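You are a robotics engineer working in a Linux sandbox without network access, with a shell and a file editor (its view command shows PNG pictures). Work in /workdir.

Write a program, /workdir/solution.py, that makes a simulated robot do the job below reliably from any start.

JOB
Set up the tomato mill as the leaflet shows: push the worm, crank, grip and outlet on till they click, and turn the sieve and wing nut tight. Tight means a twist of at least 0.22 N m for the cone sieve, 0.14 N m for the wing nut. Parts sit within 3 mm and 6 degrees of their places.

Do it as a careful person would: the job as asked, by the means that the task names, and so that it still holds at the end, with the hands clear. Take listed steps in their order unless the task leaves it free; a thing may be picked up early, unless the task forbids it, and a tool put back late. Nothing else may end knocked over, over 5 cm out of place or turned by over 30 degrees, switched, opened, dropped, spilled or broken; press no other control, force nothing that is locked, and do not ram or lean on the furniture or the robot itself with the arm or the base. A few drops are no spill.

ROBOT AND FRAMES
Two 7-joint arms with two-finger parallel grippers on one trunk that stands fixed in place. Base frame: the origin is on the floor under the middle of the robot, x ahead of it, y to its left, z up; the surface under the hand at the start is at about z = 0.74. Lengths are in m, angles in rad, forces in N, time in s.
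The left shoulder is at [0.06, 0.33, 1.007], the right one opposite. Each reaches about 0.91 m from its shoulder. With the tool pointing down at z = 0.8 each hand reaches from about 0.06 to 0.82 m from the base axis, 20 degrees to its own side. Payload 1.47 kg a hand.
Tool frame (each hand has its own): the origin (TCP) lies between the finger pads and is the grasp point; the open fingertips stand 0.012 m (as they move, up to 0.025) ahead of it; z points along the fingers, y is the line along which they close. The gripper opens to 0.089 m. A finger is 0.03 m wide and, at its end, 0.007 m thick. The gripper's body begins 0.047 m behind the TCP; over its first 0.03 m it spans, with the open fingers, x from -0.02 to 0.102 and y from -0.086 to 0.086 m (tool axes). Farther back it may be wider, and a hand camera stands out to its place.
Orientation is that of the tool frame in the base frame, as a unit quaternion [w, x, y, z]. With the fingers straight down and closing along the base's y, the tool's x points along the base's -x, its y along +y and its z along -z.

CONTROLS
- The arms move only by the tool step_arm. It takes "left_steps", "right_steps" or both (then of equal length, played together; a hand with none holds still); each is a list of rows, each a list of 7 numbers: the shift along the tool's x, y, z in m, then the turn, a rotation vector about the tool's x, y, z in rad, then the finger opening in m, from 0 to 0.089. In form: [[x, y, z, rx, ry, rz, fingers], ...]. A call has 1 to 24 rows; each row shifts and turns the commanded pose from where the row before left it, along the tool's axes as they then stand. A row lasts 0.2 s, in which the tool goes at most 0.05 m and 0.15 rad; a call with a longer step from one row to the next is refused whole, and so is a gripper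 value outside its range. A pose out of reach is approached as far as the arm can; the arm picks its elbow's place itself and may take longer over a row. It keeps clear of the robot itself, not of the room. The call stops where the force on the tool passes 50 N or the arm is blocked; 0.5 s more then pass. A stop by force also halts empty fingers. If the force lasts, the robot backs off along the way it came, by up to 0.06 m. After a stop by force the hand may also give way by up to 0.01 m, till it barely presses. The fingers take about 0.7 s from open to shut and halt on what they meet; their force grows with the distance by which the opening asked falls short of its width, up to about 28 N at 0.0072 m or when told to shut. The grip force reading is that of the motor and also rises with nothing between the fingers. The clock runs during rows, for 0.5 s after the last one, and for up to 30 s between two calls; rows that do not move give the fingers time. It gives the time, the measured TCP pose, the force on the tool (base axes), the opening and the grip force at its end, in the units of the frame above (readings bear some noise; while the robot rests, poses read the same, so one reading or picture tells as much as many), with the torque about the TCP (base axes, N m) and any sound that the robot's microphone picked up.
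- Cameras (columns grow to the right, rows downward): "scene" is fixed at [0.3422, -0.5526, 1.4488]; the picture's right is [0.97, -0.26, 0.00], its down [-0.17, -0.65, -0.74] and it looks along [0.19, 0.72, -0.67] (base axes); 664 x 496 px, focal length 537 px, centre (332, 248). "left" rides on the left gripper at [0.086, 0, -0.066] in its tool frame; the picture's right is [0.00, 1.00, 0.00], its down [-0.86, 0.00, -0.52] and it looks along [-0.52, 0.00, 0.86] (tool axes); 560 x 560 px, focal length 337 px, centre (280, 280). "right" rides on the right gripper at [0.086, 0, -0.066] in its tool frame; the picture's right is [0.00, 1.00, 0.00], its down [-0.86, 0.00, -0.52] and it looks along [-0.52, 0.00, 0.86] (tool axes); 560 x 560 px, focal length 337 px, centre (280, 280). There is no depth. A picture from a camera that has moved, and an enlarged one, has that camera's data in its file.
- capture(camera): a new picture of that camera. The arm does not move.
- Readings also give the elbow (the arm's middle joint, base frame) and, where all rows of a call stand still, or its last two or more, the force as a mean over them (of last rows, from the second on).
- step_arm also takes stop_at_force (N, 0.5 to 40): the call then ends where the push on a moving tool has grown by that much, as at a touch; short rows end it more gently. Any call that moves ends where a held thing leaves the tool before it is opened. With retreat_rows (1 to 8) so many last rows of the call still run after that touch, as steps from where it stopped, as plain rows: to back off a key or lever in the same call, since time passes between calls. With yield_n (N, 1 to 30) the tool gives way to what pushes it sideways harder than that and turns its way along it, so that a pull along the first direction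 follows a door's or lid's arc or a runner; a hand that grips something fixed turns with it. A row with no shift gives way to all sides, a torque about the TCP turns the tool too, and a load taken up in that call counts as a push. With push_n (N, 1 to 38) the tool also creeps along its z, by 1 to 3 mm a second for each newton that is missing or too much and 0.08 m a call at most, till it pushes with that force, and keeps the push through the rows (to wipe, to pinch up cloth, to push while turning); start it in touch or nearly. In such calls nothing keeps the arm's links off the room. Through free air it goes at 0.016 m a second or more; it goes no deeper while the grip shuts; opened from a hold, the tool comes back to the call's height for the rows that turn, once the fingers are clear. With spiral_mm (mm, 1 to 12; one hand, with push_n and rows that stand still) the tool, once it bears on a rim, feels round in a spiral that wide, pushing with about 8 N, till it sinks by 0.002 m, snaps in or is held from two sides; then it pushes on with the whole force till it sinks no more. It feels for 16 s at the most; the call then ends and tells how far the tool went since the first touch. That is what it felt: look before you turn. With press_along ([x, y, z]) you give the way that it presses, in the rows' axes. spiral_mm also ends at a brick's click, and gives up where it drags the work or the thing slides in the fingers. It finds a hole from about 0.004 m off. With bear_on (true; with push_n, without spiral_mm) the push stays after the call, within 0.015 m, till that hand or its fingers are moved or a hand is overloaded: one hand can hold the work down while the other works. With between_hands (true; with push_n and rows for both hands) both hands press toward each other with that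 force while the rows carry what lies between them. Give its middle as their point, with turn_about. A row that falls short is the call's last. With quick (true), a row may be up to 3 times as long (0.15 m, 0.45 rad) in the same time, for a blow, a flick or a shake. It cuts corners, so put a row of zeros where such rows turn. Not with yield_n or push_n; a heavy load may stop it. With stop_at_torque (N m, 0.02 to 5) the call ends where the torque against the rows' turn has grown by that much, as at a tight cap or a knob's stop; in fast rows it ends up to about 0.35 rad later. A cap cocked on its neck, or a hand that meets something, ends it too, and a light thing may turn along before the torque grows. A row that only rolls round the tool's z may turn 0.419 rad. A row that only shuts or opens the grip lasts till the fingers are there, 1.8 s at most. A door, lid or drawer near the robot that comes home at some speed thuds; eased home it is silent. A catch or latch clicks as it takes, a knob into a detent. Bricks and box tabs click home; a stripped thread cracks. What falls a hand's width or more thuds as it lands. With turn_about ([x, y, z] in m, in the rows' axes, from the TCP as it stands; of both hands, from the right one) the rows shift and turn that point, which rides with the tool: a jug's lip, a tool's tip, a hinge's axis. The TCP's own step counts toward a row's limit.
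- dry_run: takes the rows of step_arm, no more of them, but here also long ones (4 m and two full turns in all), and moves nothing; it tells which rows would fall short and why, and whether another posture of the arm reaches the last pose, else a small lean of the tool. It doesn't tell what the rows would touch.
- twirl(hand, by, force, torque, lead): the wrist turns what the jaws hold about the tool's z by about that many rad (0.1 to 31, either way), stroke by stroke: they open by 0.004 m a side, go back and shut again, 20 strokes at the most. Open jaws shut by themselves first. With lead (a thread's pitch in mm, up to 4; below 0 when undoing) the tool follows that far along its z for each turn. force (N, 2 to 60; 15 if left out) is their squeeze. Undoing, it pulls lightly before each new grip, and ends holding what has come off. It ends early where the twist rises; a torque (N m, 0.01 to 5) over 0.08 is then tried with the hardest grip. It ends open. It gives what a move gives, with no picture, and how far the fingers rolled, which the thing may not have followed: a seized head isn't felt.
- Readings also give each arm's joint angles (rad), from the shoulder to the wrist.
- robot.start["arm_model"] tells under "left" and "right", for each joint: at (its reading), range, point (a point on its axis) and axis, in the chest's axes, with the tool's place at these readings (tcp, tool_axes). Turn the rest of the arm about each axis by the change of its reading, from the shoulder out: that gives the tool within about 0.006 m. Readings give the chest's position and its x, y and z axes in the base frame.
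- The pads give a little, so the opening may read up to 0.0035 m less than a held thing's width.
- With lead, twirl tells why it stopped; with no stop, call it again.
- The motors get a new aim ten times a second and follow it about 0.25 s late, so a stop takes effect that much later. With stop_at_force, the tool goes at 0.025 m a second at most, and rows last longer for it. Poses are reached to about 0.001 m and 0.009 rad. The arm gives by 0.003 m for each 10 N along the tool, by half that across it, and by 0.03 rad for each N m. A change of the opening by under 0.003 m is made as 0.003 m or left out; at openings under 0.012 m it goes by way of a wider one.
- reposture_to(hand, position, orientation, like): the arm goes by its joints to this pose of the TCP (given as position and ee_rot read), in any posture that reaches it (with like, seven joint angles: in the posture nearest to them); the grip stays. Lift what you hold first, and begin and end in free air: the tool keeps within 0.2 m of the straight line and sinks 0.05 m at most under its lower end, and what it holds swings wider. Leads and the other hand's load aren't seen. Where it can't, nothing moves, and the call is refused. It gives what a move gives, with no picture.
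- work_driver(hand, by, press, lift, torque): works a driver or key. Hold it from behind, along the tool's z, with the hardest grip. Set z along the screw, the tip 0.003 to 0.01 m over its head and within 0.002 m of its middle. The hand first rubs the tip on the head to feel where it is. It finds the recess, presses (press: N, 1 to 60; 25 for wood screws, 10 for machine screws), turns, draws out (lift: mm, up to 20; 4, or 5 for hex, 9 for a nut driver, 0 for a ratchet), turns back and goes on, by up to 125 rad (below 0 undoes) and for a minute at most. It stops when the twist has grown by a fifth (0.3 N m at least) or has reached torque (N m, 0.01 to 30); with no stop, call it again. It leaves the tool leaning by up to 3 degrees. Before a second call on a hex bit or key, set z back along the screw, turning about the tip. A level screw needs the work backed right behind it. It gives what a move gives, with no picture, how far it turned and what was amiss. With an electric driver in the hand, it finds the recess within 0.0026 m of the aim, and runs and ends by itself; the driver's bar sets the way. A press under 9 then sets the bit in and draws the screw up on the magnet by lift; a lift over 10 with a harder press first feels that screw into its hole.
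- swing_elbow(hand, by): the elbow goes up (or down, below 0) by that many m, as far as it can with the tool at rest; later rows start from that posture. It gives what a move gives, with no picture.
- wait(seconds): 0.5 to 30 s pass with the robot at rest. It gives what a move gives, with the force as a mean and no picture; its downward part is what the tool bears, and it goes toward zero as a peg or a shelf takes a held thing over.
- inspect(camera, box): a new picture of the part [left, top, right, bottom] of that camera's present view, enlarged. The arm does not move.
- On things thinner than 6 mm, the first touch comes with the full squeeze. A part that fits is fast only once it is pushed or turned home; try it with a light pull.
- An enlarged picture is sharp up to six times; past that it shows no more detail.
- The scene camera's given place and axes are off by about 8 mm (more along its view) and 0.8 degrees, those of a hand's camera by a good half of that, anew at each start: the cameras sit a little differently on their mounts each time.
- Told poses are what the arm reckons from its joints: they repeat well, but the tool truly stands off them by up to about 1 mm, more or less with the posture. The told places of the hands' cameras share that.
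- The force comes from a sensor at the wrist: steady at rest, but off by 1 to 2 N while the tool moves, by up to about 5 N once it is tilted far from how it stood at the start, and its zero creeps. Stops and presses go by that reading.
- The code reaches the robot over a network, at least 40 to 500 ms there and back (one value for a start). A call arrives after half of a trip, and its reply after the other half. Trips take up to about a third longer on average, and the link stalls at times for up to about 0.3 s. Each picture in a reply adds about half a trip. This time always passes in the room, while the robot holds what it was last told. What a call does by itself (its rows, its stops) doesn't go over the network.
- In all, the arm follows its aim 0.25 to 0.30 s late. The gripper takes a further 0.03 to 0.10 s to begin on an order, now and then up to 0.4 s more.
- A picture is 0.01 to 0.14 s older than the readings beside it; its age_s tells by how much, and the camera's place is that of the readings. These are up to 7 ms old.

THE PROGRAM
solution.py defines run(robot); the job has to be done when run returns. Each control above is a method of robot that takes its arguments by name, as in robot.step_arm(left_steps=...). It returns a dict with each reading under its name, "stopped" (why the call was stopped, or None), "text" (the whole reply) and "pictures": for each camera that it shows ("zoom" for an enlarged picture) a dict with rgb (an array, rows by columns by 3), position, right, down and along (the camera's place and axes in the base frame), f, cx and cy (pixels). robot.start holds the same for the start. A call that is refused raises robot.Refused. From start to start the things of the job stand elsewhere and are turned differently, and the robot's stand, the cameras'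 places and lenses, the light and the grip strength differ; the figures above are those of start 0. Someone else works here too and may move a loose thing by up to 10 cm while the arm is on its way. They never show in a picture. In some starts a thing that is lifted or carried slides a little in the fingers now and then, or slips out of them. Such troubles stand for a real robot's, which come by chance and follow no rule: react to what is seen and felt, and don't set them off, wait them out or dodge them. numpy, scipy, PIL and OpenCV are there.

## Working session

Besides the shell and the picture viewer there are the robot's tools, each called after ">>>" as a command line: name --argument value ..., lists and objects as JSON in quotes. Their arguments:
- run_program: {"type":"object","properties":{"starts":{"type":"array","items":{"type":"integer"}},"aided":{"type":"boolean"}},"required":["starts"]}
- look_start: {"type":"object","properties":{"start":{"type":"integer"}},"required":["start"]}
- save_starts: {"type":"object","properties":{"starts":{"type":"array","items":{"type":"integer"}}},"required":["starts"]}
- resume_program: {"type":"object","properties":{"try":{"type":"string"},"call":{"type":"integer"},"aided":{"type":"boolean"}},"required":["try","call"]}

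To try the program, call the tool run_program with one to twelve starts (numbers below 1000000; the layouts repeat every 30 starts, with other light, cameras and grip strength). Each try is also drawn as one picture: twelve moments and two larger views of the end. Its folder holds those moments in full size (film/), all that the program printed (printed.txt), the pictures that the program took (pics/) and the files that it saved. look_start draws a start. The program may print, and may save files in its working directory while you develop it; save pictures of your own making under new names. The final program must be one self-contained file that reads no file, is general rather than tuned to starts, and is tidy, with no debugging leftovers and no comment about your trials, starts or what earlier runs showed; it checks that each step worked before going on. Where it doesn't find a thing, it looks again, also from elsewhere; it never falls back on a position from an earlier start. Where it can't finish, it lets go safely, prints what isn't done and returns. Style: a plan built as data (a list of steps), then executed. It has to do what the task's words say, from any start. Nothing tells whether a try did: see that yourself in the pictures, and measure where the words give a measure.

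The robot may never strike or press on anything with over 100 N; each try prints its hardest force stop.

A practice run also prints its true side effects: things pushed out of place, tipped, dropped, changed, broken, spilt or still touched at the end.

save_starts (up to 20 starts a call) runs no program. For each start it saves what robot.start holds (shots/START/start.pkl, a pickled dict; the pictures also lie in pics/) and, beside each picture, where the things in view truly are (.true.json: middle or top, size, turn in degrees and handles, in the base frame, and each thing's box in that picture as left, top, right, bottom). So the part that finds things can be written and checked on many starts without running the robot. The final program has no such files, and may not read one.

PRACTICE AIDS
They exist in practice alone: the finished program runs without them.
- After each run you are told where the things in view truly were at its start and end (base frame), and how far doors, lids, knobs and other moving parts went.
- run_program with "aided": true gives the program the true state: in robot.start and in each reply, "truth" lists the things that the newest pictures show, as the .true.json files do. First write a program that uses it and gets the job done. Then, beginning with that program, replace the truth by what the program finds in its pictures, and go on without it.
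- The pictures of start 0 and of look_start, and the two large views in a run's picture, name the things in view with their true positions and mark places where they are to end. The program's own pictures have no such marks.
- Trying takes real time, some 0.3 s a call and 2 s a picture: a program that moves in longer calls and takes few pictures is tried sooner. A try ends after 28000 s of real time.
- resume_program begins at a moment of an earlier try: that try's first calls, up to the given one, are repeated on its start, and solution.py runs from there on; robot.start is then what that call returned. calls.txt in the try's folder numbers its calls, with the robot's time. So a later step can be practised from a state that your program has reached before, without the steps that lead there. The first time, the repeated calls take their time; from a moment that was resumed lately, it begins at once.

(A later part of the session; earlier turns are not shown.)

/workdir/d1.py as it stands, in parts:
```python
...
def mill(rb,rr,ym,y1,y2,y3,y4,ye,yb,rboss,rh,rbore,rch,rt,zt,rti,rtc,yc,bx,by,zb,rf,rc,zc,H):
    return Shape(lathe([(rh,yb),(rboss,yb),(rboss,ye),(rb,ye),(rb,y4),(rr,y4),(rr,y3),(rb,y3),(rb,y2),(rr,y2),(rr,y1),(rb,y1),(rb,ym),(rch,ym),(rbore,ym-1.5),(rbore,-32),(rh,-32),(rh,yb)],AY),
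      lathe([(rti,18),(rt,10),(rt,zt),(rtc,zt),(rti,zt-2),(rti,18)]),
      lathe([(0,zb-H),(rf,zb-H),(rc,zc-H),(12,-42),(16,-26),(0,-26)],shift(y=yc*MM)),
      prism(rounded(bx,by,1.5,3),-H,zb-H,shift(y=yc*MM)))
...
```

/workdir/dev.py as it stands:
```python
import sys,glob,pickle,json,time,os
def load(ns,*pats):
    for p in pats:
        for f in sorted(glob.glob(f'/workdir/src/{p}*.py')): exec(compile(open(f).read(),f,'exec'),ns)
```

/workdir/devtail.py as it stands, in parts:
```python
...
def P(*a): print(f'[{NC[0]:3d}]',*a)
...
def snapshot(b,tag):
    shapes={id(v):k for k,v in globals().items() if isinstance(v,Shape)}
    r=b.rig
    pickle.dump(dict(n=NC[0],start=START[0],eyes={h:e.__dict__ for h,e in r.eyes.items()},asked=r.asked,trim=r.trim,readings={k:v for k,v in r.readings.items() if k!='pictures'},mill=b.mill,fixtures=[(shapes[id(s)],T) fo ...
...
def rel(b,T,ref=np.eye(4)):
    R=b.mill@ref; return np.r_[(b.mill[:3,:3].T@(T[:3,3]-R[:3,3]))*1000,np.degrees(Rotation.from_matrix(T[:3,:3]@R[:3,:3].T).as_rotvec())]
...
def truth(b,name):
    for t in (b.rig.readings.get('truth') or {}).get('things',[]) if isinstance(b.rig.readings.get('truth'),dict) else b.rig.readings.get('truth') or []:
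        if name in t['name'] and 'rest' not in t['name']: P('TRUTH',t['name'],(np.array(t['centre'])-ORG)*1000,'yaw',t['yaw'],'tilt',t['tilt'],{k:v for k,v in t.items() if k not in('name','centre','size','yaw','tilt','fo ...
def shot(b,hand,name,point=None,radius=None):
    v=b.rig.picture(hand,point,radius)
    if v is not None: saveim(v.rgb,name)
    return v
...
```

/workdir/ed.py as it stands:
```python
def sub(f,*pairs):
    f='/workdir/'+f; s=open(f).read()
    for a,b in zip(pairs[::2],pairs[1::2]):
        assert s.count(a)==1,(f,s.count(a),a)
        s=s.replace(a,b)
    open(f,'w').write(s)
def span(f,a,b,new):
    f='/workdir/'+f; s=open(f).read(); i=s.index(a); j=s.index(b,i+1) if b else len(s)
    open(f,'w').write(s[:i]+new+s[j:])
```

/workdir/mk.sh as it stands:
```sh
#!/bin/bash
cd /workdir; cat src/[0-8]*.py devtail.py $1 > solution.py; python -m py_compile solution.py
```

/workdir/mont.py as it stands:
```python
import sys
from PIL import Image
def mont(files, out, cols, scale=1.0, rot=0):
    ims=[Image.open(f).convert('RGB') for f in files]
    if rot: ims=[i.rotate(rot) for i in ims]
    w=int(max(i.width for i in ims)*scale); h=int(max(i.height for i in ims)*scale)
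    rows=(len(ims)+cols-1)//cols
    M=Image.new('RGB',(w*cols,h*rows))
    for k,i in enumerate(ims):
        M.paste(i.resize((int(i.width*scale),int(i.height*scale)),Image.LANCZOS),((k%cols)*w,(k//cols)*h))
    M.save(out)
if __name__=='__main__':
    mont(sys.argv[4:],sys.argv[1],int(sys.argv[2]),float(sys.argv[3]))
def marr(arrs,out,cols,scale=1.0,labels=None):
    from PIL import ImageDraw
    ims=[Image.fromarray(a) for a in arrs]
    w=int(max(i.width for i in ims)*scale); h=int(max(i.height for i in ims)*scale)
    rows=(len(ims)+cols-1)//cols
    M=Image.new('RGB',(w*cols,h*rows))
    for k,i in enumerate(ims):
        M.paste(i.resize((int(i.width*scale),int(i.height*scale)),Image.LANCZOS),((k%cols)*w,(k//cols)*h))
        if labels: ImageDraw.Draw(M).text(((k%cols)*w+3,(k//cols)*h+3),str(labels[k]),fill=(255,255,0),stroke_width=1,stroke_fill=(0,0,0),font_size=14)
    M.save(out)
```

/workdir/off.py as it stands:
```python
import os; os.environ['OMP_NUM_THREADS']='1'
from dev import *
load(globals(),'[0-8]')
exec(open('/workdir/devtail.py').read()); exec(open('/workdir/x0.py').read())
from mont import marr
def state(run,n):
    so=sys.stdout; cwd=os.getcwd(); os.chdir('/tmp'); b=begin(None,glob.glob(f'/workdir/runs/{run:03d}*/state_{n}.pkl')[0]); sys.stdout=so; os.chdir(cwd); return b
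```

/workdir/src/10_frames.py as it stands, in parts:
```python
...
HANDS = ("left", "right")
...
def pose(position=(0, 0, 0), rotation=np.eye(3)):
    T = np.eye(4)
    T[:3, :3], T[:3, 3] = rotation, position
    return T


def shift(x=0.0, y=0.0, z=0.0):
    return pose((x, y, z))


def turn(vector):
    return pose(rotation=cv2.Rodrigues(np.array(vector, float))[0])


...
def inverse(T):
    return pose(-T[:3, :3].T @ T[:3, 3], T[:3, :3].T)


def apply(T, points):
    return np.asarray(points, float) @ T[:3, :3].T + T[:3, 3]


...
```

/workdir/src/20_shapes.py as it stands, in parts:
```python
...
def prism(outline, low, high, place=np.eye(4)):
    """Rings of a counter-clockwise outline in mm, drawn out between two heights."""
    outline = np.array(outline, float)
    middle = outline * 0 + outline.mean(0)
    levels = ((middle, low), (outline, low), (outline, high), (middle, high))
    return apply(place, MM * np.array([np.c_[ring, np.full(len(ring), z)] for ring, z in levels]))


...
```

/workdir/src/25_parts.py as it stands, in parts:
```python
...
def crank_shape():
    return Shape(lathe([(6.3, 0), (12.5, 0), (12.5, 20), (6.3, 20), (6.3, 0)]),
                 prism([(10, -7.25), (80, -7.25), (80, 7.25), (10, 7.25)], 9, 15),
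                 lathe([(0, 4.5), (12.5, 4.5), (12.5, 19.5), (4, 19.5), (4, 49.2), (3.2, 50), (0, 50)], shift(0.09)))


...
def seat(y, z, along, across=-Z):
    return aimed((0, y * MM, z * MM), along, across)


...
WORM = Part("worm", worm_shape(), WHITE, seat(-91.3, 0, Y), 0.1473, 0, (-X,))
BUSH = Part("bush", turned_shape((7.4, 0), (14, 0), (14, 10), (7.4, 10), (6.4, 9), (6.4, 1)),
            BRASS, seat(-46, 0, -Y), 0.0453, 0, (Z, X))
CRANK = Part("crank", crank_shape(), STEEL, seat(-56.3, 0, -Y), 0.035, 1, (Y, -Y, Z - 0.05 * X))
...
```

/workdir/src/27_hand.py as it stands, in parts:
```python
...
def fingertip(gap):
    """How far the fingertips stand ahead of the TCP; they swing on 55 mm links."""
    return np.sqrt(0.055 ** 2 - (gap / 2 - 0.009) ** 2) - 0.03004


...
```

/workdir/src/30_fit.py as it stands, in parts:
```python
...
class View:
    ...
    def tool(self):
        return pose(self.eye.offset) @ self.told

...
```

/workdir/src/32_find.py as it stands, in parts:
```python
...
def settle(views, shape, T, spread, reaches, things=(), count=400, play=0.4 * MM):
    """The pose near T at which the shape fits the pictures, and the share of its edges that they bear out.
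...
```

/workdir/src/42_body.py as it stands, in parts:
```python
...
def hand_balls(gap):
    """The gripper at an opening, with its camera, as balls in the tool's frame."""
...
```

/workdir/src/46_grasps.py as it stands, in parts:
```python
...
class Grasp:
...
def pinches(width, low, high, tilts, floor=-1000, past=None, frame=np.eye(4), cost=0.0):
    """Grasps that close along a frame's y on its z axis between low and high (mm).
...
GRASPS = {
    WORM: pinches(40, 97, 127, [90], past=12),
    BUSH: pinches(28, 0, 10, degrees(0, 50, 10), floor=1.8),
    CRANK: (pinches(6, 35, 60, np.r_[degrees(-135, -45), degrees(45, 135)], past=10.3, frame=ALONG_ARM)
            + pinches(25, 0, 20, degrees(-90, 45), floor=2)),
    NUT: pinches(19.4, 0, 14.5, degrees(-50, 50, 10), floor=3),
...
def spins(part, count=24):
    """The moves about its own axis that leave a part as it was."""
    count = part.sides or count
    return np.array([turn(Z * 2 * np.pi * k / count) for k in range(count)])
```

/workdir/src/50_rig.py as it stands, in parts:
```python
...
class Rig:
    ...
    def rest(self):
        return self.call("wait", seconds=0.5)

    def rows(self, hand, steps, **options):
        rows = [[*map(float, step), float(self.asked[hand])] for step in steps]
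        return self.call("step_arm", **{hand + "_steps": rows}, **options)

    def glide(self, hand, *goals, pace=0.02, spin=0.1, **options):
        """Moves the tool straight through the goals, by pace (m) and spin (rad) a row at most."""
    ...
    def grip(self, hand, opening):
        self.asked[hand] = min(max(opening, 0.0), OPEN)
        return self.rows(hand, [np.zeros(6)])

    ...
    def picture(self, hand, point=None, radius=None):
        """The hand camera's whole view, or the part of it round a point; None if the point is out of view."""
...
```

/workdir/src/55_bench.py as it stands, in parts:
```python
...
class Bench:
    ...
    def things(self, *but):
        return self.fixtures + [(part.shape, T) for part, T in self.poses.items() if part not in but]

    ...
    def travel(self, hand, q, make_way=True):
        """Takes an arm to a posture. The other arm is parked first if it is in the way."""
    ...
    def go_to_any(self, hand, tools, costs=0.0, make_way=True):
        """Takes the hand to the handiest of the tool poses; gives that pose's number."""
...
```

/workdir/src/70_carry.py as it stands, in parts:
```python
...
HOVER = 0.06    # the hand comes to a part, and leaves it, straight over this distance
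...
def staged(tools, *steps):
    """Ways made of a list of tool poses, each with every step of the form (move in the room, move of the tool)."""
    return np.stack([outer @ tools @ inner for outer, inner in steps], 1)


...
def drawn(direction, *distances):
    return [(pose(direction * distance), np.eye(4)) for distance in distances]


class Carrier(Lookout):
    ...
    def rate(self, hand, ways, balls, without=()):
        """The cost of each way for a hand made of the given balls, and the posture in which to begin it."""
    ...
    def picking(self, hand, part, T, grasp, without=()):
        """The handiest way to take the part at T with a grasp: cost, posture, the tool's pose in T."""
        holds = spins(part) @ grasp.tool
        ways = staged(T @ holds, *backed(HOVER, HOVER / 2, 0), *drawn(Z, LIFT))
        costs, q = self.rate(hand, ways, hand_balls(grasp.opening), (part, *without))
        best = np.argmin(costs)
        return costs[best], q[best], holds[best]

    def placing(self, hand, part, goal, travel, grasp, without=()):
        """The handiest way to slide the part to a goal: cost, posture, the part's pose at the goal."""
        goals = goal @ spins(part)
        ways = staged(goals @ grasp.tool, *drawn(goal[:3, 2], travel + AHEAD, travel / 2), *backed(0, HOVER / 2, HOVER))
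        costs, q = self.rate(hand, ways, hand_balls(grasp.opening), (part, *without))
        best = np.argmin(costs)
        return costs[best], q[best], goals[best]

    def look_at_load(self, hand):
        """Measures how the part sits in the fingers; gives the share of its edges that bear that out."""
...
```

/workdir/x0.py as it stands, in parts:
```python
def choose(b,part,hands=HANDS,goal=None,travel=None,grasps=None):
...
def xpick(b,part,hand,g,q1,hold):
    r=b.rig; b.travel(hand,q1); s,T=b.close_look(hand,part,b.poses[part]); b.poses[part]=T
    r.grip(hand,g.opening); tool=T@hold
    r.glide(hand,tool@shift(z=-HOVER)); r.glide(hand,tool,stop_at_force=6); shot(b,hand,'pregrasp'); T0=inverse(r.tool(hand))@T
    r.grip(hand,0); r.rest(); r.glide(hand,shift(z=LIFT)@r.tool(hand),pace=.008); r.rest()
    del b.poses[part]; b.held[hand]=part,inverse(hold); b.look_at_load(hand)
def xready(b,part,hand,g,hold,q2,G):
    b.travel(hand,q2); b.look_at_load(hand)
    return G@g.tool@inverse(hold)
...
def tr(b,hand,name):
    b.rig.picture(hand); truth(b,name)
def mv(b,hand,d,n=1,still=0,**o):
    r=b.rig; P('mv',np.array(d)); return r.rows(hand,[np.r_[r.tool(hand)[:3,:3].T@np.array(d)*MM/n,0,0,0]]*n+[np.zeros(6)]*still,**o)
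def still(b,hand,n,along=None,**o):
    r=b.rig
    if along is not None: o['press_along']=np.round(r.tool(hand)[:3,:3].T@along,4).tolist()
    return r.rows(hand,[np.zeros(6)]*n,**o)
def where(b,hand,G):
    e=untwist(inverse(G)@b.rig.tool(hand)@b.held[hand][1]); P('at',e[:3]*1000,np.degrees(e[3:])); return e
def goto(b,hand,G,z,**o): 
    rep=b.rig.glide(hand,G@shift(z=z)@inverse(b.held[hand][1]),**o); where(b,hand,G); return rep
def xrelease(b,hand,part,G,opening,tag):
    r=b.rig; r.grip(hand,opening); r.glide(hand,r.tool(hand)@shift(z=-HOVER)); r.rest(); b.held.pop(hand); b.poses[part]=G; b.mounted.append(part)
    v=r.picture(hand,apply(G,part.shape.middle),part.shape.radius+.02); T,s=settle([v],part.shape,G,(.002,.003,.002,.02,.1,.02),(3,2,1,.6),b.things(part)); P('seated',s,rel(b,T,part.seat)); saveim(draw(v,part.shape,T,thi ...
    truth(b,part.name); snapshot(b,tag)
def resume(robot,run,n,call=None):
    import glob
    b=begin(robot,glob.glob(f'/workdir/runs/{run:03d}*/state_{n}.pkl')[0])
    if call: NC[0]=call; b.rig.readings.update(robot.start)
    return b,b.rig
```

View /workdir/v/m1.png

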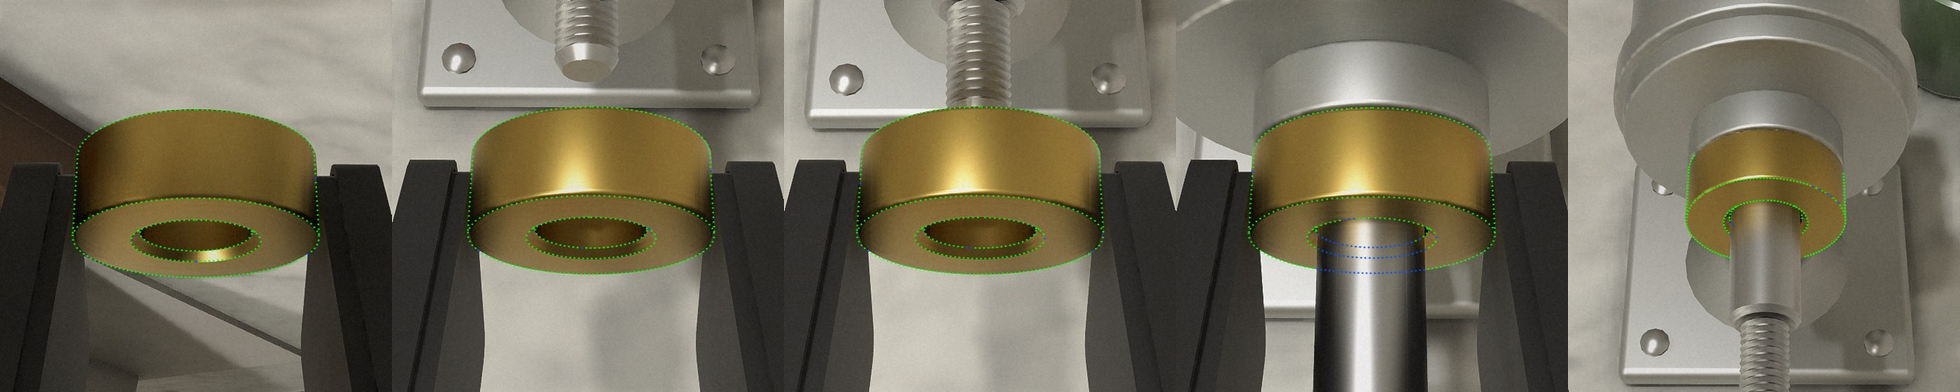

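```bash
cd /workdir && python - <<'E'
from off import *
b=state(17,163); part=CRANK
for k,g in enumerate(GRASPS[part]):
    if k>=28: continue
    c1=b.picking('right',part,b.poses[part],g)[0]
    if np.isfinite(c1): print(k,g.tool[:3,3]*1000,g.tool[:3,2],g.tool[:3,0],'%.2f'%c1,np.array([b.placing('right',part,b.mill@part.seat@turn(Z*np.radians(a)),part.travel,g)[0] for a in range(-90,91,15)]))
print(b.poses[CRANK])
E
```

```text
22 [44.23 16.73 12.  ] [ 0.26 -0.97  0.  ] [0.97 0.26 0.  ] 0.65 [ inf  inf  inf  inf  inf  inf  inf  inf  inf  inf  inf  inf 0.35]
23 [44.23 16.73 12.  ] [ 0.26 -0.97  0.  ] [-0.97 -0.26  0.  ] 0.56 [inf inf inf inf inf inf inf inf inf inf inf inf 0.3]
24 [41.18 17.57 12.  ] [ 0.5  -0.87  0.  ] [0.87 0.5  0.  ] 0.80 [ inf  inf  inf  inf  inf  inf  inf  inf  inf  inf 2.04  inf  inf]
25 [41.18 17.57 12.  ] [ 0.5  -0.87  0.  ] [-0.87 -0.5   0.  ] 0.73 [inf inf inf inf inf inf inf inf inf inf 2.2 inf inf]
26 [38.57 16.77 12.  ] [ 0.71 -0.71  0.  ] [0.71 0.71 0.  ] 0.92 [inf inf inf inf inf inf inf inf inf inf inf inf inf]
27 [38.57 16.77 12.  ] [ 0.71 -0.71  0.  ] [-0.71 -0.71  0.  ] 0.78 [inf inf inf inf inf inf inf inf inf inf inf inf inf]
[[ 0.99  0.02 -0.16  0.46]
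 [-0.16 -0.03 -0.99  0.01]
 [-0.03  1.   -0.02  0.75]
 [ 0.    0.    0.    1.  ]]
```

```bash
cd /workdir && cat >> x0.py <<'E'
def xslide(b,h,G,part,tol=.002):
    r=b.rig
    goto(b,h,G,part.travel+.01); goto(b,h,G,part.travel+.004); r.rest(); b.look_at_load(h); snapshot(b,'ready')
    for k in range(3):
        rep=goto(b,h,G,-.008,stop_at_force=4,pace=.004)
        if where(b,h,G)[2]<tol: break
        still(b,h,2,-G[:3,2],push_n=6,spiral_mm=3)
        if where(b,h,G)[2]<tol: break
    b.look_at_load(h); snapshot(b,'slid')
def xclick(b,h,G):
    for f in (6,9,12,15,18,21,24,27):
        rep=still(b,h,6,-G[:3,2],push_n=f,yield_n=2); where(b,h,G)
        if 'heard' in rep['text']: break
    b.look_at_load(h)
E
cat > e3.py <<'E'
def run(robot):
    b,r=resume(robot,17,163); part=CRANK
    h,g,q1,hold,q2,G=choose(b,part,['right'],b.mill@part.seat@turn(Z*np.pi/2),grasps=GRASPS[part][22:24]); xpick(b,part,h,g,q1,hold); G=xready(b,part,h,g,hold,q2,G)
    xslide(b,h,G,part,.003)
    r.grip(h,g.opening)
    for k in range(4): tr(b,h,'crank'); r.rest()
    xrelease(b,h,part,b.mill@part.seat,g.opening,'crank hangs')
E
./mk.sh "x0.py e3.py"
```

```text
(no output)
```

>>> resume_program --try "017_start0" --call 163 --aided true

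```text
start 0: the program ran to its end; ended at 338 s after 38 calls; force stops 0; side effects: none; picture: runs/018_start0/film.png
truly, at the start (base frame, m): brass bush middle [0.642, -0.152, 0.745], turned -152.0 degrees; red hopper middle [0.436, 0.39, 0.778], turned 28.0 degrees; beech pusher middle [0.498, -0.118, 0.796], turned 177.0 degrees; sauce dish middle [0.657, 0.298, 0.758], turned 63.0 degrees; skin cup middle [0.721, 0.121, 0.763], turned 150.0 degrees; white worm middle [0.431, 0.171, 0.766], turned 88.0 degrees; cone sieve middle [0.515, 0.238, 0.794], turned 110.0 degrees; skin outlet middle [0.631, 0.141, 0.759], turned -26.0 degrees; mill crank middle [0.501, -0.019, 0.752], turned -9.0 degrees; wing nut middle [0.377, -0.178, 0.753], turned 72.0 degrees; crank grip middle [0.706, -0.129, 0.768], turned -20.0 degrees; oak stave middle [0.545, -0.249, 0.801], turned -180.0 degrees; worm rest middle [0.43, 0.16, 0.751], turned -92.0 degrees
truly, at the end (base frame, m): brass bush middle [0.65, -0.032, 0.869], turned -180.0 degrees; red hopper middle [0.436, 0.39, 0.778], turned 28.0 degrees; beech pusher middle [0.498, -0.118, 0.796], turned 177.0 degrees; sauce dish middle [0.657, 0.298, 0.758], turned 63.0 degrees; skin cup middle [0.721, 0.121, 0.763], turned 150.0 degrees; white worm middle [0.65, 0.044, 0.87], turned -180.0 degrees; cone sieve middle [0.515, 0.238, 0.794], turned 110.0 degrees; skin outlet middle [0.631, 0.141, 0.759], turned -26.0 degrees; mill crank middle [0.649, -0.067, 0.824], turned 173.0 degrees; wing nut middle [0.377, -0.178, 0.753], turned 72.0 degrees; crank grip middle [0.706, -0.129, 0.768], turned -20.0 degrees; oak stave middle [0.665, -0.249, 0.801], turned -180.0 degrees; oak stave middle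 [0.705, -0.249, 0.801], turned -180.0 degrees; oak stave middle [0.625, -0.249, 0.801], turned -180.0 degrees; oak stave middle [0.585, -0.249, 0.801], turned -180.0 degrees; oak stave middle [0.545, -0.249, 0.801], turned -180.0 degrees
```

```bash
cd /workdir && ./sh 300 4 0.8 | grep -v "mv\|wait"
```

```text
/workdir/runs/018_start0
[163] best 0.8617201 right 1 cpu 0.7511981289999996
 164 t=296.0 reposture_to r p=[-15.14 -76.58 167.83] F=[ 0. -1. -0.6] M=[0.17 0.04 0.04] g=44.0/0.1 dq 0.03 
 165 t=297.8 reposture_to r p=[-160.97 -24.49 -42.36] F=[-0.3 0.3 0.1] M=[-0.05 -0.01 0.01] g=44.0/0.0 dq 0.02 
[167] close_look right crank 0.64 [500.87 -20.11 752.28] moved [1.09 2.21]
 168 t=300.8 r p=[-161.04 -25.44 -43.19] F=[0. 0.1 0.2] M=[-0.02 0.02 0.01] g=22.0/0.0 
 169 t=301.7 r p=[-163.14 -23.24 -43.08] F=[0. 0. 0.1] M=[0.01 0.02 0.02] g=22.0/0.1 
 170 t=304.8 r {stop_at_force: 6} p=[-148.29 -24.91 -101.5 ] F=[-0.1 0.3 0. ] M=[-0.04 0. 0.01] g=22.0/0.1 
 172 t=306.3 r p=[-148.09 -24.78 -101.24] F=[0.3 0.8 0.3] M=[-0.04 -0.03 0.01] g=7.9/27.6 
 174 t=309.4 r p=[-147.9 -25.76 -62.44] F=[-0.2 0.1 -1.7] M=[-0.02 -0.01 0.02] g=7.9/28.6 
[176] load crank 0.6479572111379791 change in tool [-0.17 -0.26 -0.67 -0.33 -0.07 -0.15] middle [-149.38 -38.62 -78.33]
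[176] TRUTH mill crank [-149.31 -37.35 -79.02] yaw -9.0 tilt 90 {}
[176] TRUTH crank grip [ 55.69 -147.35 -102.02] yaw -20.0 tilt 0 {}
 177 t=313.1 reposture_to r p=[-109.1 -29.33 -29.01] F=[ 0. 0.2 -1.2] M=[-0.01 0.03 0.01] g=7.9/27.7 dq 0.03 
 178 t=314.6 reposture_to r p=[ -58.04 -171.95 46.92] F=[ 0. 0.2 -1.3] M=[-0.02 0.01 0.01] g=7.9/27.3 dq 0.03 
 179 t=316.0 reposture_to r p=[ 44.24 -115.85 15.91] F=[ 0.1 0.1 -1.3] M=[0. 0.05 0.02] g=7.9/27.9 dq 0.02 
[181] load crank 0.7178064228073122 change in tool [ 0.05 -0.15 -0. 0.05 0.1 0.3 ] middle [ 44.9 -129.06 -0.19]
[181] TRUTH mill crank [ 45.69 -127.35 -0.02] yaw 0.0 tilt 90 {}
[181] TRUTH crank grip [ 55.69 -147.35 -102.02] yaw -20.0 tilt 0 {}
 182 t=318.5 r p=[ 43.79 -113.36 16.45] F=[ 0. 0. -1.2] M=[0.01 0.04 0.02] g=7.9/27.9 
[182] at [-0.44 0.38 45.62] [-0.22 0.16 -0.03]
 183 t=319.4 r p=[ 45. -107.17 15.75] F=[ 0.2 0.1 -1.4] M=[-0.02 0.05 0.01] g=7.9/28.6 
[183] at [ 0.79 -0.32 39.33] [-0.21 0.04 -0.03]
[185] load crank 0.6928518461884736 change in tool [-0.04 0.01 0.04 -0.05 -0.04 0.03] middle [ 45.69 -120.29 -0.01]
[185] TRUTH mill crank [ 45.69 -119.35 -0.02] yaw 0.0 tilt 90 {}
[185] TRUTH crank grip [ 55.69 -147.35 -102.02] yaw -20.0 tilt 0 {}
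[185] SNAPSHOT ready real 69s cpu 11s
 186 t=323.2 r {stop_at_force: 4} p=[ 44.78 -85.19 15.97] F=[-0.6 -0.4 -0.6] M=[0. 0.08 0.04] g=7.9/27.6 STOP | stopped in row 8 (right hand): dF
[186] at [ 0.44 0.12 17.56] [-0.26 0.31 -0.36]
[186] at [ 0.44 0.12 17.56] [-0.26 0.31 -0.36]
 187 t=326.8 r {push_n: 6, spiral_mm: 3, press_along: [-0.0095, 0.9999, -0.0086]} p=[ 44.19 -69.39 15.67] F=[-0.4 -0.7 -0.6] M=[-0.01 0.07 0.02] g=7.9/28.3 STOP | the right tool went since the first touch: [-0.0004, 0.0163, -0.0006] | stopped in row 2 (right hand): it sank and bears again, or is hel
[187] at [-0.2 0.21 1.37] [-0.08 -0.13 -0.82]
[188] load crank 0.6489920928813365 change in tool [ 2.75 0.62 -3. -0.02 1.23 -0.02] middle [ 40.91 -82.22 1.43]
[188] TRUTH mill crank [ 44.69 -81.35 -1.02] yaw 0.0 tilt 90 {}
[188] TRUTH crank grip [ 55.69 -147.35 -102.02] yaw -20.0 tilt 0 {}
[188] SNAPSHOT slid real 78s cpu 11s
 189 t=328.3 r p=[ 44.39 -69.25 15.67] F=[0.2 0.3 0. ] M=[-0.04 0.05 0. ] g=21.6/0.0 
[190] TRUTH mill crank [-33.31 -84.35 -31.02] yaw 180.0 tilt 90 {}
[190] TRUTH crank grip [ 55.69 -147.35 -102.02] yaw -20.0 tilt 0 {}
[192] TRUTH mill crank [ 10.69 -84.35 -44.02] yaw 2.0 tilt 90 {}
[192] TRUTH crank grip [ 55.69 -147.35 -102.02] yaw -20.0 tilt 0 {}
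[194] TRUTH mill crank [ -1.31 -85.35 -46.02] yaw 175.0 tilt 90 {}
[194] TRUTH crank grip [ 55.69 -147.35 -102.02] yaw -20.0 tilt 0 {}
[196] TRUTH mill crank [ -1.31 -85.35 -46.02] yaw 173.0 tilt 90 {}
[196] TRUTH crank grip [ 55.69 -147.35 -102.02] yaw -20.0 tilt 0 {}
 198 t=334.9 r p=[ 44.28 -69.24 15.44] F=[0.2 0.2 0.1] M=[-0.02 0.05 0.01] g=21.6/0.2 
 199 t=336.4 r p=[ 29.53 -68.09 73.95] F=[-0.1 0.2 0. ] M=[-0.02 0.01 0.01] g=21.6/0.0 
[201] seated 0.3704733194469066 [-0.21 0.17 -0.79 -1.1 1.14 -0.12]
[201] TRUTH mill crank [ -1.31 -85.35 -46.02] yaw 173.0 tilt 90 {}
[201] TRUTH crank grip [ 55.69 -147.35 -102.02] yaw -20.0 tilt 0 {}
[201] SNAPSHOT crank hangs real 95s cpu 11s
```

View /workdir/v/m1.png

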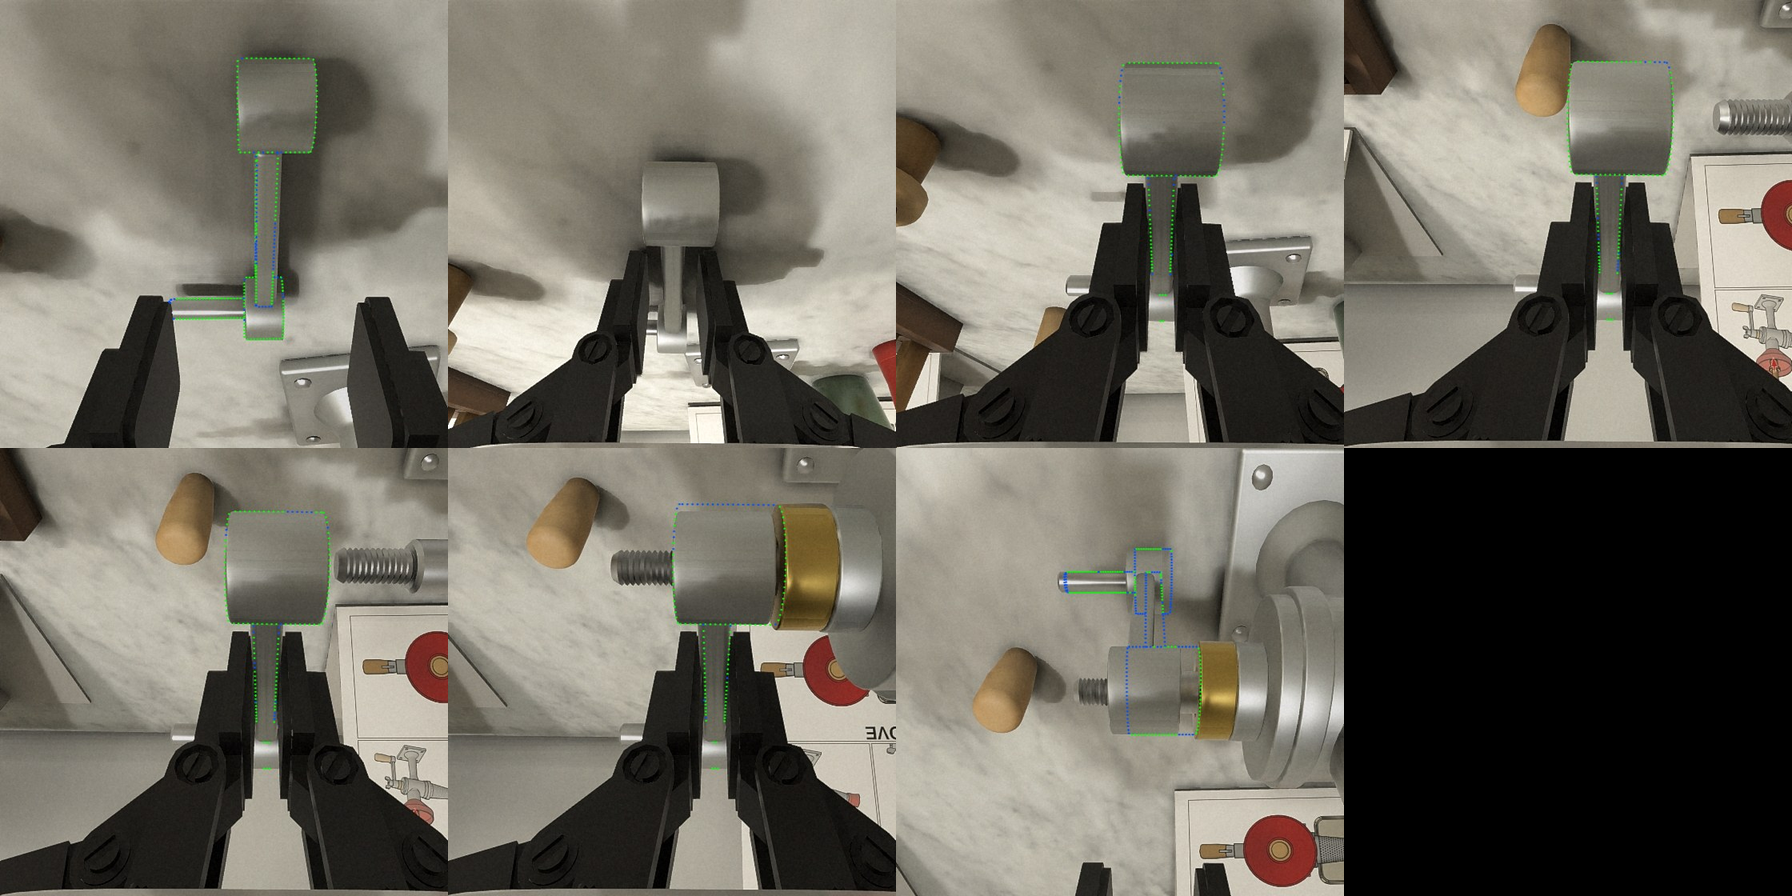

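```bash
cd /workdir && python - <<'E'
from ed import *
sub('src/25_parts.py','prism([(10, -7.25), (80, -7.25), (80, 7.25), (10, 7.25)], 9, 15)','prism([(10, -7), (80, -7), (80, 7), (10, 7)], 8.2, 15.8)')
sub('src/46_grasps.py','pinches(6, 35, 60','pinches(8, 35, 60')
sub('devtail.py',"if name in t['name'] and 'rest' not in t['name']","if t['name'].endswith(name)")
E
cat > e3.py <<'E'
def run(robot):
    b,r=resume(robot,18,188); part=CRANK; h='right'; G=b.mill@part.seat@turn(Z*np.pi/2)
    xclick(b,h,G); r.grip(h,.022); r.rest(); r.rest(); tr(b,h,'crank')
E
./mk.sh "x0.py e3.py"
```

```text
(no output)
```

>>> resume_program --try "018_start0" --call 188 --aided true

```text
start 0: the program ran to its end; ended at 344 s after 10 calls; force stops 0; side effects: none; picture: runs/019_start0/film.png
truly, at the start (base frame, m): brass bush middle [0.642, -0.152, 0.745], turned -152.0 degrees; red hopper middle [0.436, 0.39, 0.778], turned 28.0 degrees; beech pusher middle [0.498, -0.118, 0.796], turned 177.0 degrees; sauce dish middle [0.657, 0.298, 0.758], turned 63.0 degrees; skin cup middle [0.721, 0.121, 0.763], turned 150.0 degrees; white worm middle [0.431, 0.171, 0.766], turned 88.0 degrees; cone sieve middle [0.515, 0.238, 0.794], turned 110.0 degrees; skin outlet middle [0.631, 0.141, 0.759], turned -26.0 degrees; mill crank middle [0.501, -0.019, 0.752], turned -9.0 degrees; wing nut middle [0.377, -0.178, 0.753], turned 72.0 degrees; crank grip middle [0.706, -0.129, 0.768], turned -20.0 degrees; oak stave middle [0.545, -0.249, 0.801], turned -180.0 degrees; worm rest middle [0.43, 0.16, 0.751], turned -92.0 degrees
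truly, at the end (base frame, m): brass bush middle [0.65, -0.032, 0.87], turned -180.0 degrees; red hopper middle [0.436, 0.39, 0.778], turned 28.0 degrees; beech pusher middle [0.498, -0.118, 0.796], turned 177.0 degrees; sauce dish middle [0.657, 0.298, 0.758], turned 63.0 degrees; skin cup middle [0.721, 0.121, 0.763], turned 150.0 degrees; white worm middle [0.65, 0.044, 0.87], turned -180.0 degrees; cone sieve middle [0.515, 0.238, 0.794], turned 110.0 degrees; skin outlet middle [0.631, 0.141, 0.759], turned -26.0 degrees; mill crank middle [0.695, -0.062, 0.869], turned 0.0 degrees; wing nut middle [0.377, -0.178, 0.753], turned 72.0 degrees; crank grip middle [0.706, -0.129, 0.768], turned -20.0 degrees; oak stave middle [0.705, -0.249, 0.801], turned -180.0 degrees; oak stave middle [0.665, -0.249, 0.801], turned -180.0 degrees; oak stave middle [0.625, -0.249, 0.801], turned -180.0 degrees; oak stave middle [0.585, -0.249, 0.801], turned -180.0 degrees; oak stave middle [0.545, -0.249, 0.801], turned -180.0 degrees
```

```bash
cd /workdir && ./sh 300 4 0.8 | grep -v "mv\|wait"
cat > e3.py <<'E'
def run(robot):
    b,r=resume(robot,18,201); part=CRANK; h='right'; G=b.mill@part.seat
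    v=r.picture(h,apply(G,part.shape.middle),.08)
    T,s=max([settle([v],part.shape,G@shift(z=z),(.0005,.002,.0005,.02,.1,.02),(2,1,.6),b.things(part)) for z in np.arange(0,.012,.002)],key=lambda e:e[1]); P(s,rel(b,T,part.seat)); b.poses[part]=T
    o=[(b.placing(h,part,T,0,g),g) for g in GRASPS[part][28:]]; P([round(float(x[0][0]),2) for x in o]); (c,q,_),g=min(o,key=lambda e:e[0][0])
    r.grip(h,g.opening); tool=T@g.tool; b.go_to_any(h,(tool@shift(z=-HOVER))[None]); r.glide(h,tool,stop_at_force=6); r.grip(h,0); r.rest(); b.held[h]=part,inverse(r.tool(h))@T; b.look_at_load(h)
    goto(b,h,G,.004); xclick(b,h,G); b.mounted.remove(part); xrelease(b,h,part,G,g.opening,'crank on')
E
./mk.sh "x0.py e3.py"
```

```text
/workdir/runs/019_start0
 189 t=331.4 r {push_n: 6, yield_n: 2, press_along: [0.0012, 1.0, -0.0085]} p=[ 44.49 -69.25 15.47] F=[-1.3 -5.3 -0.6] M=[0.01 0.13 0.13] g=7.9/27.4 
[189] at [-3.54 3.21 0.31] [-0.27 -0.52 -2.11]
 190 t=333.2 r {push_n: 9, yield_n: 2, press_along: [0.0047, 0.9999, -0.013]} p=[ 44.49 -69.15 15.47] F=[-1. -8.8 -0.3] M=[0. 0.13 0.21] g=7.9/27.8 
[190] at [-3.53 3.16 0.23] [-0.5 -0.55 -2.11]
 191 t=335.1 r {push_n: 12, yield_n: 2, press_along: [0.0042, 0.9998, -0.017]} p=[ 44.59 -68.95 15.47] F=[ -2.2 -12. -0.6] M=[-0.07 0.1 0.25] g=7.9/27.7 
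[191] at [-3.43 3.11 0.06] [-0.73 -0.59 -2.11]
 192 t=337.0 r {push_n: 15, yield_n: 2, press_along: [0.0037, 0.9998, -0.0209]} p=[ 44.49 -68.95 15.17] F=[ -0.5 -14.3 -0.5] M=[-0.11 0.12 0.32] g=8.4/27.7 
[192] at [-3.5 2.79 -0.03] [-0.83 -0.72 -2.11]
 193 t=338.9 r {push_n: 18, yield_n: 2, press_along: [0.0054, 0.9997, -0.0232]} p=[ 44.1 -67.85 15.47] F=[ -0.1 -16.7 -1.3] M=[-0.11 0.05 0.35] g=8.4/27.7 | heard: snap
[193] at [-3.89 3.04 -1.11] [-1.05 -0.75 -2.11]
[194] load crank 0.7413439402677205 change in tool [-2.52 -0.63 2.41 -0.64 -1.08 -0.37] middle [ 44.09 -81.34 -0.23]
[194] TRUTH mill crank [ 44.69 -80.35 -1.02] yaw 0.0 tilt 90 {}
 195 t=341.2 r p=[ 44.09 -67.96 15.38] F=[0. 0.1 0. ] M=[-0.01 0.01 0.01] g=21.6/0.0 
[198] TRUTH mill crank [ 44.69 -80.35 -1.02] yaw 0.0 tilt 90 {}
```

>>> resume_program --try "018_start0" --call 201 --aided true

```text
start 0: the program ran to its end; ended at 371 s after 21 calls; force stops 0; side effects: none; picture: runs/020_start0/film.png
truly, at the start (base frame, m): brass bush middle [0.642, -0.152, 0.745], turned -152.0 degrees; red hopper middle [0.436, 0.39, 0.778], turned 28.0 degrees; beech pusher middle [0.498, -0.118, 0.796], turned 177.0 degrees; sauce dish middle [0.657, 0.298, 0.758], turned 63.0 degrees; skin cup middle [0.721, 0.121, 0.763], turned 150.0 degrees; white worm middle [0.431, 0.171, 0.766], turned 88.0 degrees; cone sieve middle [0.515, 0.238, 0.794], turned 110.0 degrees; skin outlet middle [0.631, 0.141, 0.759], turned -26.0 degrees; mill crank middle [0.501, -0.019, 0.752], turned -9.0 degrees; wing nut middle [0.377, -0.178, 0.753], turned 72.0 degrees; crank grip middle [0.706, -0.129, 0.768], turned -20.0 degrees; oak stave middle [0.545, -0.249, 0.801], turned -180.0 degrees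; worm rest middle [0.43, 0.16, 0.751], turned -92.0 degrees
truly, at the end (base frame, m): brass bush middle [0.65, -0.032, 0.87], turned 180.0 degrees; red hopper middle [0.436, 0.39, 0.778], turned 28.0 degrees; beech pusher middle [0.498, -0.118, 0.796], turned 177.0 degrees; sauce dish middle [0.657, 0.298, 0.758], turned 63.0 degrees; skin cup middle [0.721, 0.121, 0.763], turned 150.0 degrees; white worm middle [0.65, 0.044, 0.87], turned -180.0 degrees; cone sieve middle [0.515, 0.238, 0.794], turned 110.0 degrees; skin outlet middle [0.631, 0.141, 0.759], turned -26.0 degrees; mill crank middle [0.649, -0.063, 0.825], turned 180.0 degrees; wing nut middle [0.377, -0.178, 0.753], turned 72.0 degrees; crank grip middle [0.706, -0.129, 0.768], turned -20.0 degrees; oak stave middle [0.665, -0.249, 0.801], turned -180.0 degrees; oak stave middle [0.625, -0.249, 0.801], turned -180.0 degrees; oak stave middle [0.705, -0.249, 0.801], turned -180.0 degrees; oak stave middle [0.585, -0.249, 0.801], turned -180.0 degrees; oak stave middle [0.545, -0.249, 0.801], turned -180.0 degrees
```

```bash
cd /workdir && sed -i 's|-e "s/step_arm //"|-e "s/step_arm //" -e "s/, press_along: [^]]*]//" -e "s/, .press_along.: [^]]*]//"|' lg; ./sh 300 4 0.8 | grep -v "mv\|wait"
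```

```text
/workdir/runs/020_start0
[202] 0.7053770348729127 [ 0.22 -5.13 -0.42 -0.19 1.06 -0.26]
[202] [0.4, 0.56, 0.06, 0.22, 0.07, 0.22, 0.1, 0.35, 0.13, inf, inf, inf, inf, inf, inf, inf, inf, inf, inf, inf]
 203 t=342.5 r p=[ 29.88 -68.54 73.94] F=[-0.1 0.2 0.1] M=[-0.02 0. 0.01] g=40.5/0.1 
 204 t=344.7 reposture_to r p=[ 1.28 -100.55 68.97] F=[-0.3 -0.3 0. ] M=[ 0.05 -0.01 0. ] g=40.5/0.0 dq 0.00 
 206 t=349.1 r {stop_at_force: 6} p=[ 0.09 -83.75 10.47] F=[-0.1 -0.3 0.2] M=[0.05 0.01 0.02] g=40.5/0.0 
 207 t=350.2 r p=[ -0.11 -83.75 10.67] F=[-1.1 -0.4 0.6] M=[0.07 0.02 0.04] g=24.9/28.2 
[209] load crank 0.39874912550547054 change in tool [-0.87 -0.49 0.7 -0.83 -1.28 -0.63] middle [ -0.6 -88.11 -46.01]
[209] TRUTH mill crank [ -1.31 -85.35 -46.02] yaw 170.0 tilt 90 {}
 210 t=352.6 r p=[ 0.12 -83.52 10.81] F=[-2.7 -0.8 -0.6] M=[0. 0.03 0.05] g=24.9/28.0 
[210] at [ 1.06 -0.13 5.47] [-0.29 0.13 -0.32]
 211 t=354.5 r {push_n: 6, yield_n: 2} p=[ 0.32 -79.92 11.01] F=[-2.7 -5.4 0.2] M=[-0.14 0.04 0.19] g=24.9/27.8 
[211] at [1.04 0.04 1.98] [-0.38 -0.37 -0.31]
 212 t=356.4 r {push_n: 9, yield_n: 2} p=[ 0.32 -79.82 11.01] F=[-2.1 -8.4 0.2] M=[0.06 0.05 0.19] g=24.9/28.1 
[212] at [1.13 0.02 1.93] [-0.39 -0.61 -0.39]
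 213 t=358.2 r {push_n: 12, yield_n: 2} p=[ 0.32 -79.82 11.01] F=[ -2. -11.7 -0.3] M=[-0.03 0.05 0.06] g=24.9/27.6 
[213] at [1.16 0.04 1.95] [-0.38 -0.69 -0.31]
 214 t=360.1 r {push_n: 15, yield_n: 2} p=[ 0.32 -79.72 10.91] F=[ -3.8 -15.8 0.6] M=[-0.02 0.03 0.12] g=24.9/27.7 
[214] at [1.33 0.07 1.88] [-0.3 -0.86 -0.32]
 215 t=362.0 r {push_n: 18, yield_n: 2} p=[ 0.32 -79.42 11.01] F=[ -2.4 -17.8 0.4] M=[-0.08 0.08 0.07] g=24.9/27.3 
[215] at [1.38 0.09 1.67] [-0.3 -1.26 -0.24]
 216 t=363.9 r {push_n: 21, yield_n: 2} p=[ 0.22 -78.72 11.11] F=[ -2.3 -21. 0.5] M=[-0.16 0.06 0.09] g=24.9/28.2 
[216] at [ 1.43 -0.08 1.06] [-0.33 -1.66 -0.49]
 217 t=365.8 r {push_n: 24, yield_n: 2} p=[ 0.23 -75.62 11.31] F=[ -4.3 -23.9 2.4] M=[-0.21 -0.02 0.13] g=24.9/28.1 | heard: snap
[217] at [ 1.74 -0.23 -1.73] [-0.62 -3.06 -0.7 ]
[218] load crank 0.39646972280795073 change in tool [-2.55 0.2 -1.37 1.06 -1.62 0.39] middle [ -1.71 -85.89 -44.43]
[218] TRUTH mill crank [ -1.31 -80.35 -45.02] yaw -179.0 tilt 90 {}
 219 t=368.0 r p=[ 0.04 -75.86 11.46] F=[-0.1 -0.1 0. ] M=[0.03 0.01 0.02] g=41.1/0.1 | heard: pop
 220 t=369.5 r p=[ -3.85 -69.58 69.68] F=[-0.2 0. -0.5] M=[0.02 0. 0.01] g=41.1/0.1 
[222] seated 0.6679455095290011 [-0.31 -1.16 -0.37 0.72 -0.11 0.11]
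[222] TRUTH mill crank [ -1.31 -81.35 -45.02] yaw 180.0 tilt 90 {}
[222] SNAPSHOT crank on real 51s cpu 5s
```

```bash
cd /workdir && cat >> x0.py <<'E'
def presses(top,gap,tilts=(35,45,55)):
    out=[]
    for tilt in np.radians(tilts):
        T=turn(Y*(np.pi+tilt)); c=apply(T,[(x,0,fingertip(gap)-.00455) for x in(-.012,.012)]); c=c[np.argmin(c[:,2])]
        out+=[Grasp(pose(Z*(top+.004)-c)@T@turn(Z*roll),gap-.016,0) for roll in (0,np.pi)]
    return out
def xpress(b,part,T,top,gap):
    r=b.rig; o=[]
    for h in HANDS:
        for g in presses(top,gap):
            ways=staged(T@spins(BUSH)@g.tool,*drawn(T[:3,2],.03,0)); c,q=b.rate(h,ways,hand_balls(gap),(part,WORM)); k=np.argmin(c); o.append((c[k],h,q[k],ways[k,1]))
    c,h,q,tool=min(o,key=lambda e:e[0]); P('press',c,h,tool[:3,2]); assert np.isfinite(c)
    r.grip(h,gap); b.travel(h,q); r.glide(h,pose(T[:3,2]*.02)@tool); shot(b,h,'press',apply(r.tool(h),(0,0,.02)),.04); r.glide(h,pose(-T[:3,2]*.01)@tool,stop_at_force=4,pace=.004)
    for f in (6,9,12,15,18,21,24,27,30):
        rep=still(b,h,6,-T[:3,2],push_n=f,yield_n=2)
        if 'heard' in rep['text']: break
    shot(b,h,'press',apply(r.tool(h),(0,0,.02)),.04); still(b,h,10,-T[:3,2],push_n=1,yield_n=2); mv(b,h,T[:3,2]*30,4); r.rest(); tr(b,h,part.name)
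E
cat > e3.py <<'E'
def run(robot):
    b,r=resume(robot,18,201); part=CRANK; G=b.mill@part.seat
    xpress(b,part,G@shift(z=.005),.02,.011); snapshot(b,'crank on')
E
./mk.sh "x0.py e3.py"
```

```text
(no output)
```

>>> resume_program --try "018_start0" --call 201 --aided true

```text
start 0: the program ran to its end; ended at 367 s after 19 calls; force stops 0; side effects: none; picture: runs/021_start0/film.png
truly, at the start (base frame, m): brass bush middle [0.642, -0.152, 0.745], turned -152.0 degrees; red hopper middle [0.436, 0.39, 0.778], turned 28.0 degrees; beech pusher middle [0.498, -0.118, 0.796], turned 177.0 degrees; sauce dish middle [0.657, 0.298, 0.758], turned 63.0 degrees; skin cup middle [0.721, 0.121, 0.763], turned 150.0 degrees; white worm middle [0.431, 0.171, 0.766], turned 88.0 degrees; cone sieve middle [0.515, 0.238, 0.794], turned 110.0 degrees; skin outlet middle [0.631, 0.141, 0.759], turned -26.0 degrees; mill crank middle [0.501, -0.019, 0.752], turned -9.0 degrees; wing nut middle [0.377, -0.178, 0.753], turned 72.0 degrees; crank grip middle [0.706, -0.129, 0.768], turned -20.0 degrees; oak stave middle [0.545, -0.249, 0.801], turned -180.0 degrees; worm rest middle [0.43, 0.16, 0.751], turned -92.0 degrees
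truly, at the end (base frame, m): brass bush middle [0.65, -0.032, 0.87], turned -180.0 degrees; red hopper middle [0.436, 0.39, 0.778], turned 28.0 degrees; beech pusher middle [0.498, -0.118, 0.796], turned 177.0 degrees; sauce dish middle [0.657, 0.298, 0.758], turned 63.0 degrees; skin cup middle [0.721, 0.121, 0.763], turned 150.0 degrees; white worm middle [0.65, 0.044, 0.87], turned -180.0 degrees; cone sieve middle [0.515, 0.238, 0.794], turned 110.0 degrees; skin outlet middle [0.631, 0.141, 0.759], turned -26.0 degrees; mill crank middle [0.65, -0.062, 0.825], turned 180.0 degrees; wing nut middle [0.377, -0.178, 0.753], turned 72.0 degrees; crank grip middle [0.706, -0.129, 0.768], turned -20.0 degrees; oak stave middle [0.665, -0.249, 0.801], turned -180.0 degrees; oak stave middle [0.625, -0.249, 0.801], turned -180.0 degrees; oak stave middle [0.705, -0.249, 0.801], turned -180.0 degrees; oak stave middle [0.585, -0.249, 0.801], turned -180.0 degrees; oak stave middle [0.545, -0.249, 0.801], turned -180.0 degrees
```

```bash
cd /workdir && ./sh 300 4 0.8 | grep -v "mv\|wait"
```

```text
/workdir/runs/021_start0
[201] press 0.07038262 right [ 0. 0.57 -0.82]
 202 t=340.8 r p=[ 29.77 -68.44 73.41] F=[-0.2 0.2 0.1] M=[-0.02 0. 0.01] g=10.3/0.0 
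 203 t=342.3 reposture_to r p=[ 2.46 -130.76 72.62] F=[-0.2 -0.1 -0.5] M=[0.04 0.02 0.01] g=10.3/0.0 dq 0.01 
 204 t=343.8 reposture_to r p=[ 0.28 -136.63 9.62] F=[-0.1 -0.9 -0.3] M=[0.14 0.03 0.01] g=10.3/0.1 dq 0.01 
 206 t=345.8 r p=[ 0.21 -127.33 9.92] F=[ 0. -0.8 -0.1] M=[0.11 0.04 0.02] g=10.3/0.1 
 208 t=348.4 r {stop_at_force: 4} p=[ 0.37 -103.22 10.54] F=[-0.3 -1.2 -0.1] M=[0.07 0.03 0.01] g=10.3/0.1 STOP | stopped in row 8 (right hand): dF
 209 t=350.2 r {push_n: 6, yield_n: 2} p=[ 0.27 -103.12 10.44] F=[-0.3 -4.8 0.6] M=[0.05 0.04 0.03] g=10.8/0.7 
 210 t=352.1 r {push_n: 9, yield_n: 2} p=[ 0.37 -102.92 10.44] F=[-2. -8.9 1.5] M=[0.04 0.05 0.08] g=10.8/0.8 
 211 t=354.0 r {push_n: 12, yield_n: 2} p=[ 0.27 -102.82 10.64] F=[ -0.4 -10.8 0.1] M=[-0.03 0.04 0.05] g=10.8/0.7 
 212 t=355.9 r {push_n: 15, yield_n: 2} p=[ 0.37 -102.52 10.94] F=[ -2.3 -15.2 0.9] M=[-0.02 0.08 0.1 ] g=10.8/0.2 
 213 t=357.8 r {push_n: 18, yield_n: 2} p=[ 0.37 -102.42 11.14] F=[ -1.4 -17.2 1. ] M=[-0.05 0.07 0.04] g=10.8/0.3 
 214 t=359.7 r {push_n: 21, yield_n: 2} p=[ 0.17 -102.22 11.54] F=[ -1.2 -20.7 1.6] M=[-0.15 0.02 0.05] g=10.8/0.7 
 215 t=361.6 r {push_n: 24, yield_n: 2} p=[ 0.07 -100.83 12.55] F=[ -1.8 -22.9 1.7] M=[-0.18 0.07 0.05] g=10.8/0.0 | heard: snap
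 217 t=364.5 r {push_n: 1, yield_n: 2} p=[ -2.24 -101.96 12.67] F=[ 2.6 -1.2 -0.9] M=[ 0.08 0.01 -0.05] g=10.8/1.5 
 218 t=366.0 r p=[ -2.84 -131.26 11.34] F=[-0.1 -0.5 -0.3] M=[0.1 0.03 0. ] g=10.3/0.1 
[220] TRUTH mill crank [ -0.31 -80.35 -45.02] yaw 180.0 tilt 90 {}
[220] SNAPSHOT crank on real 34s cpu 3s
```

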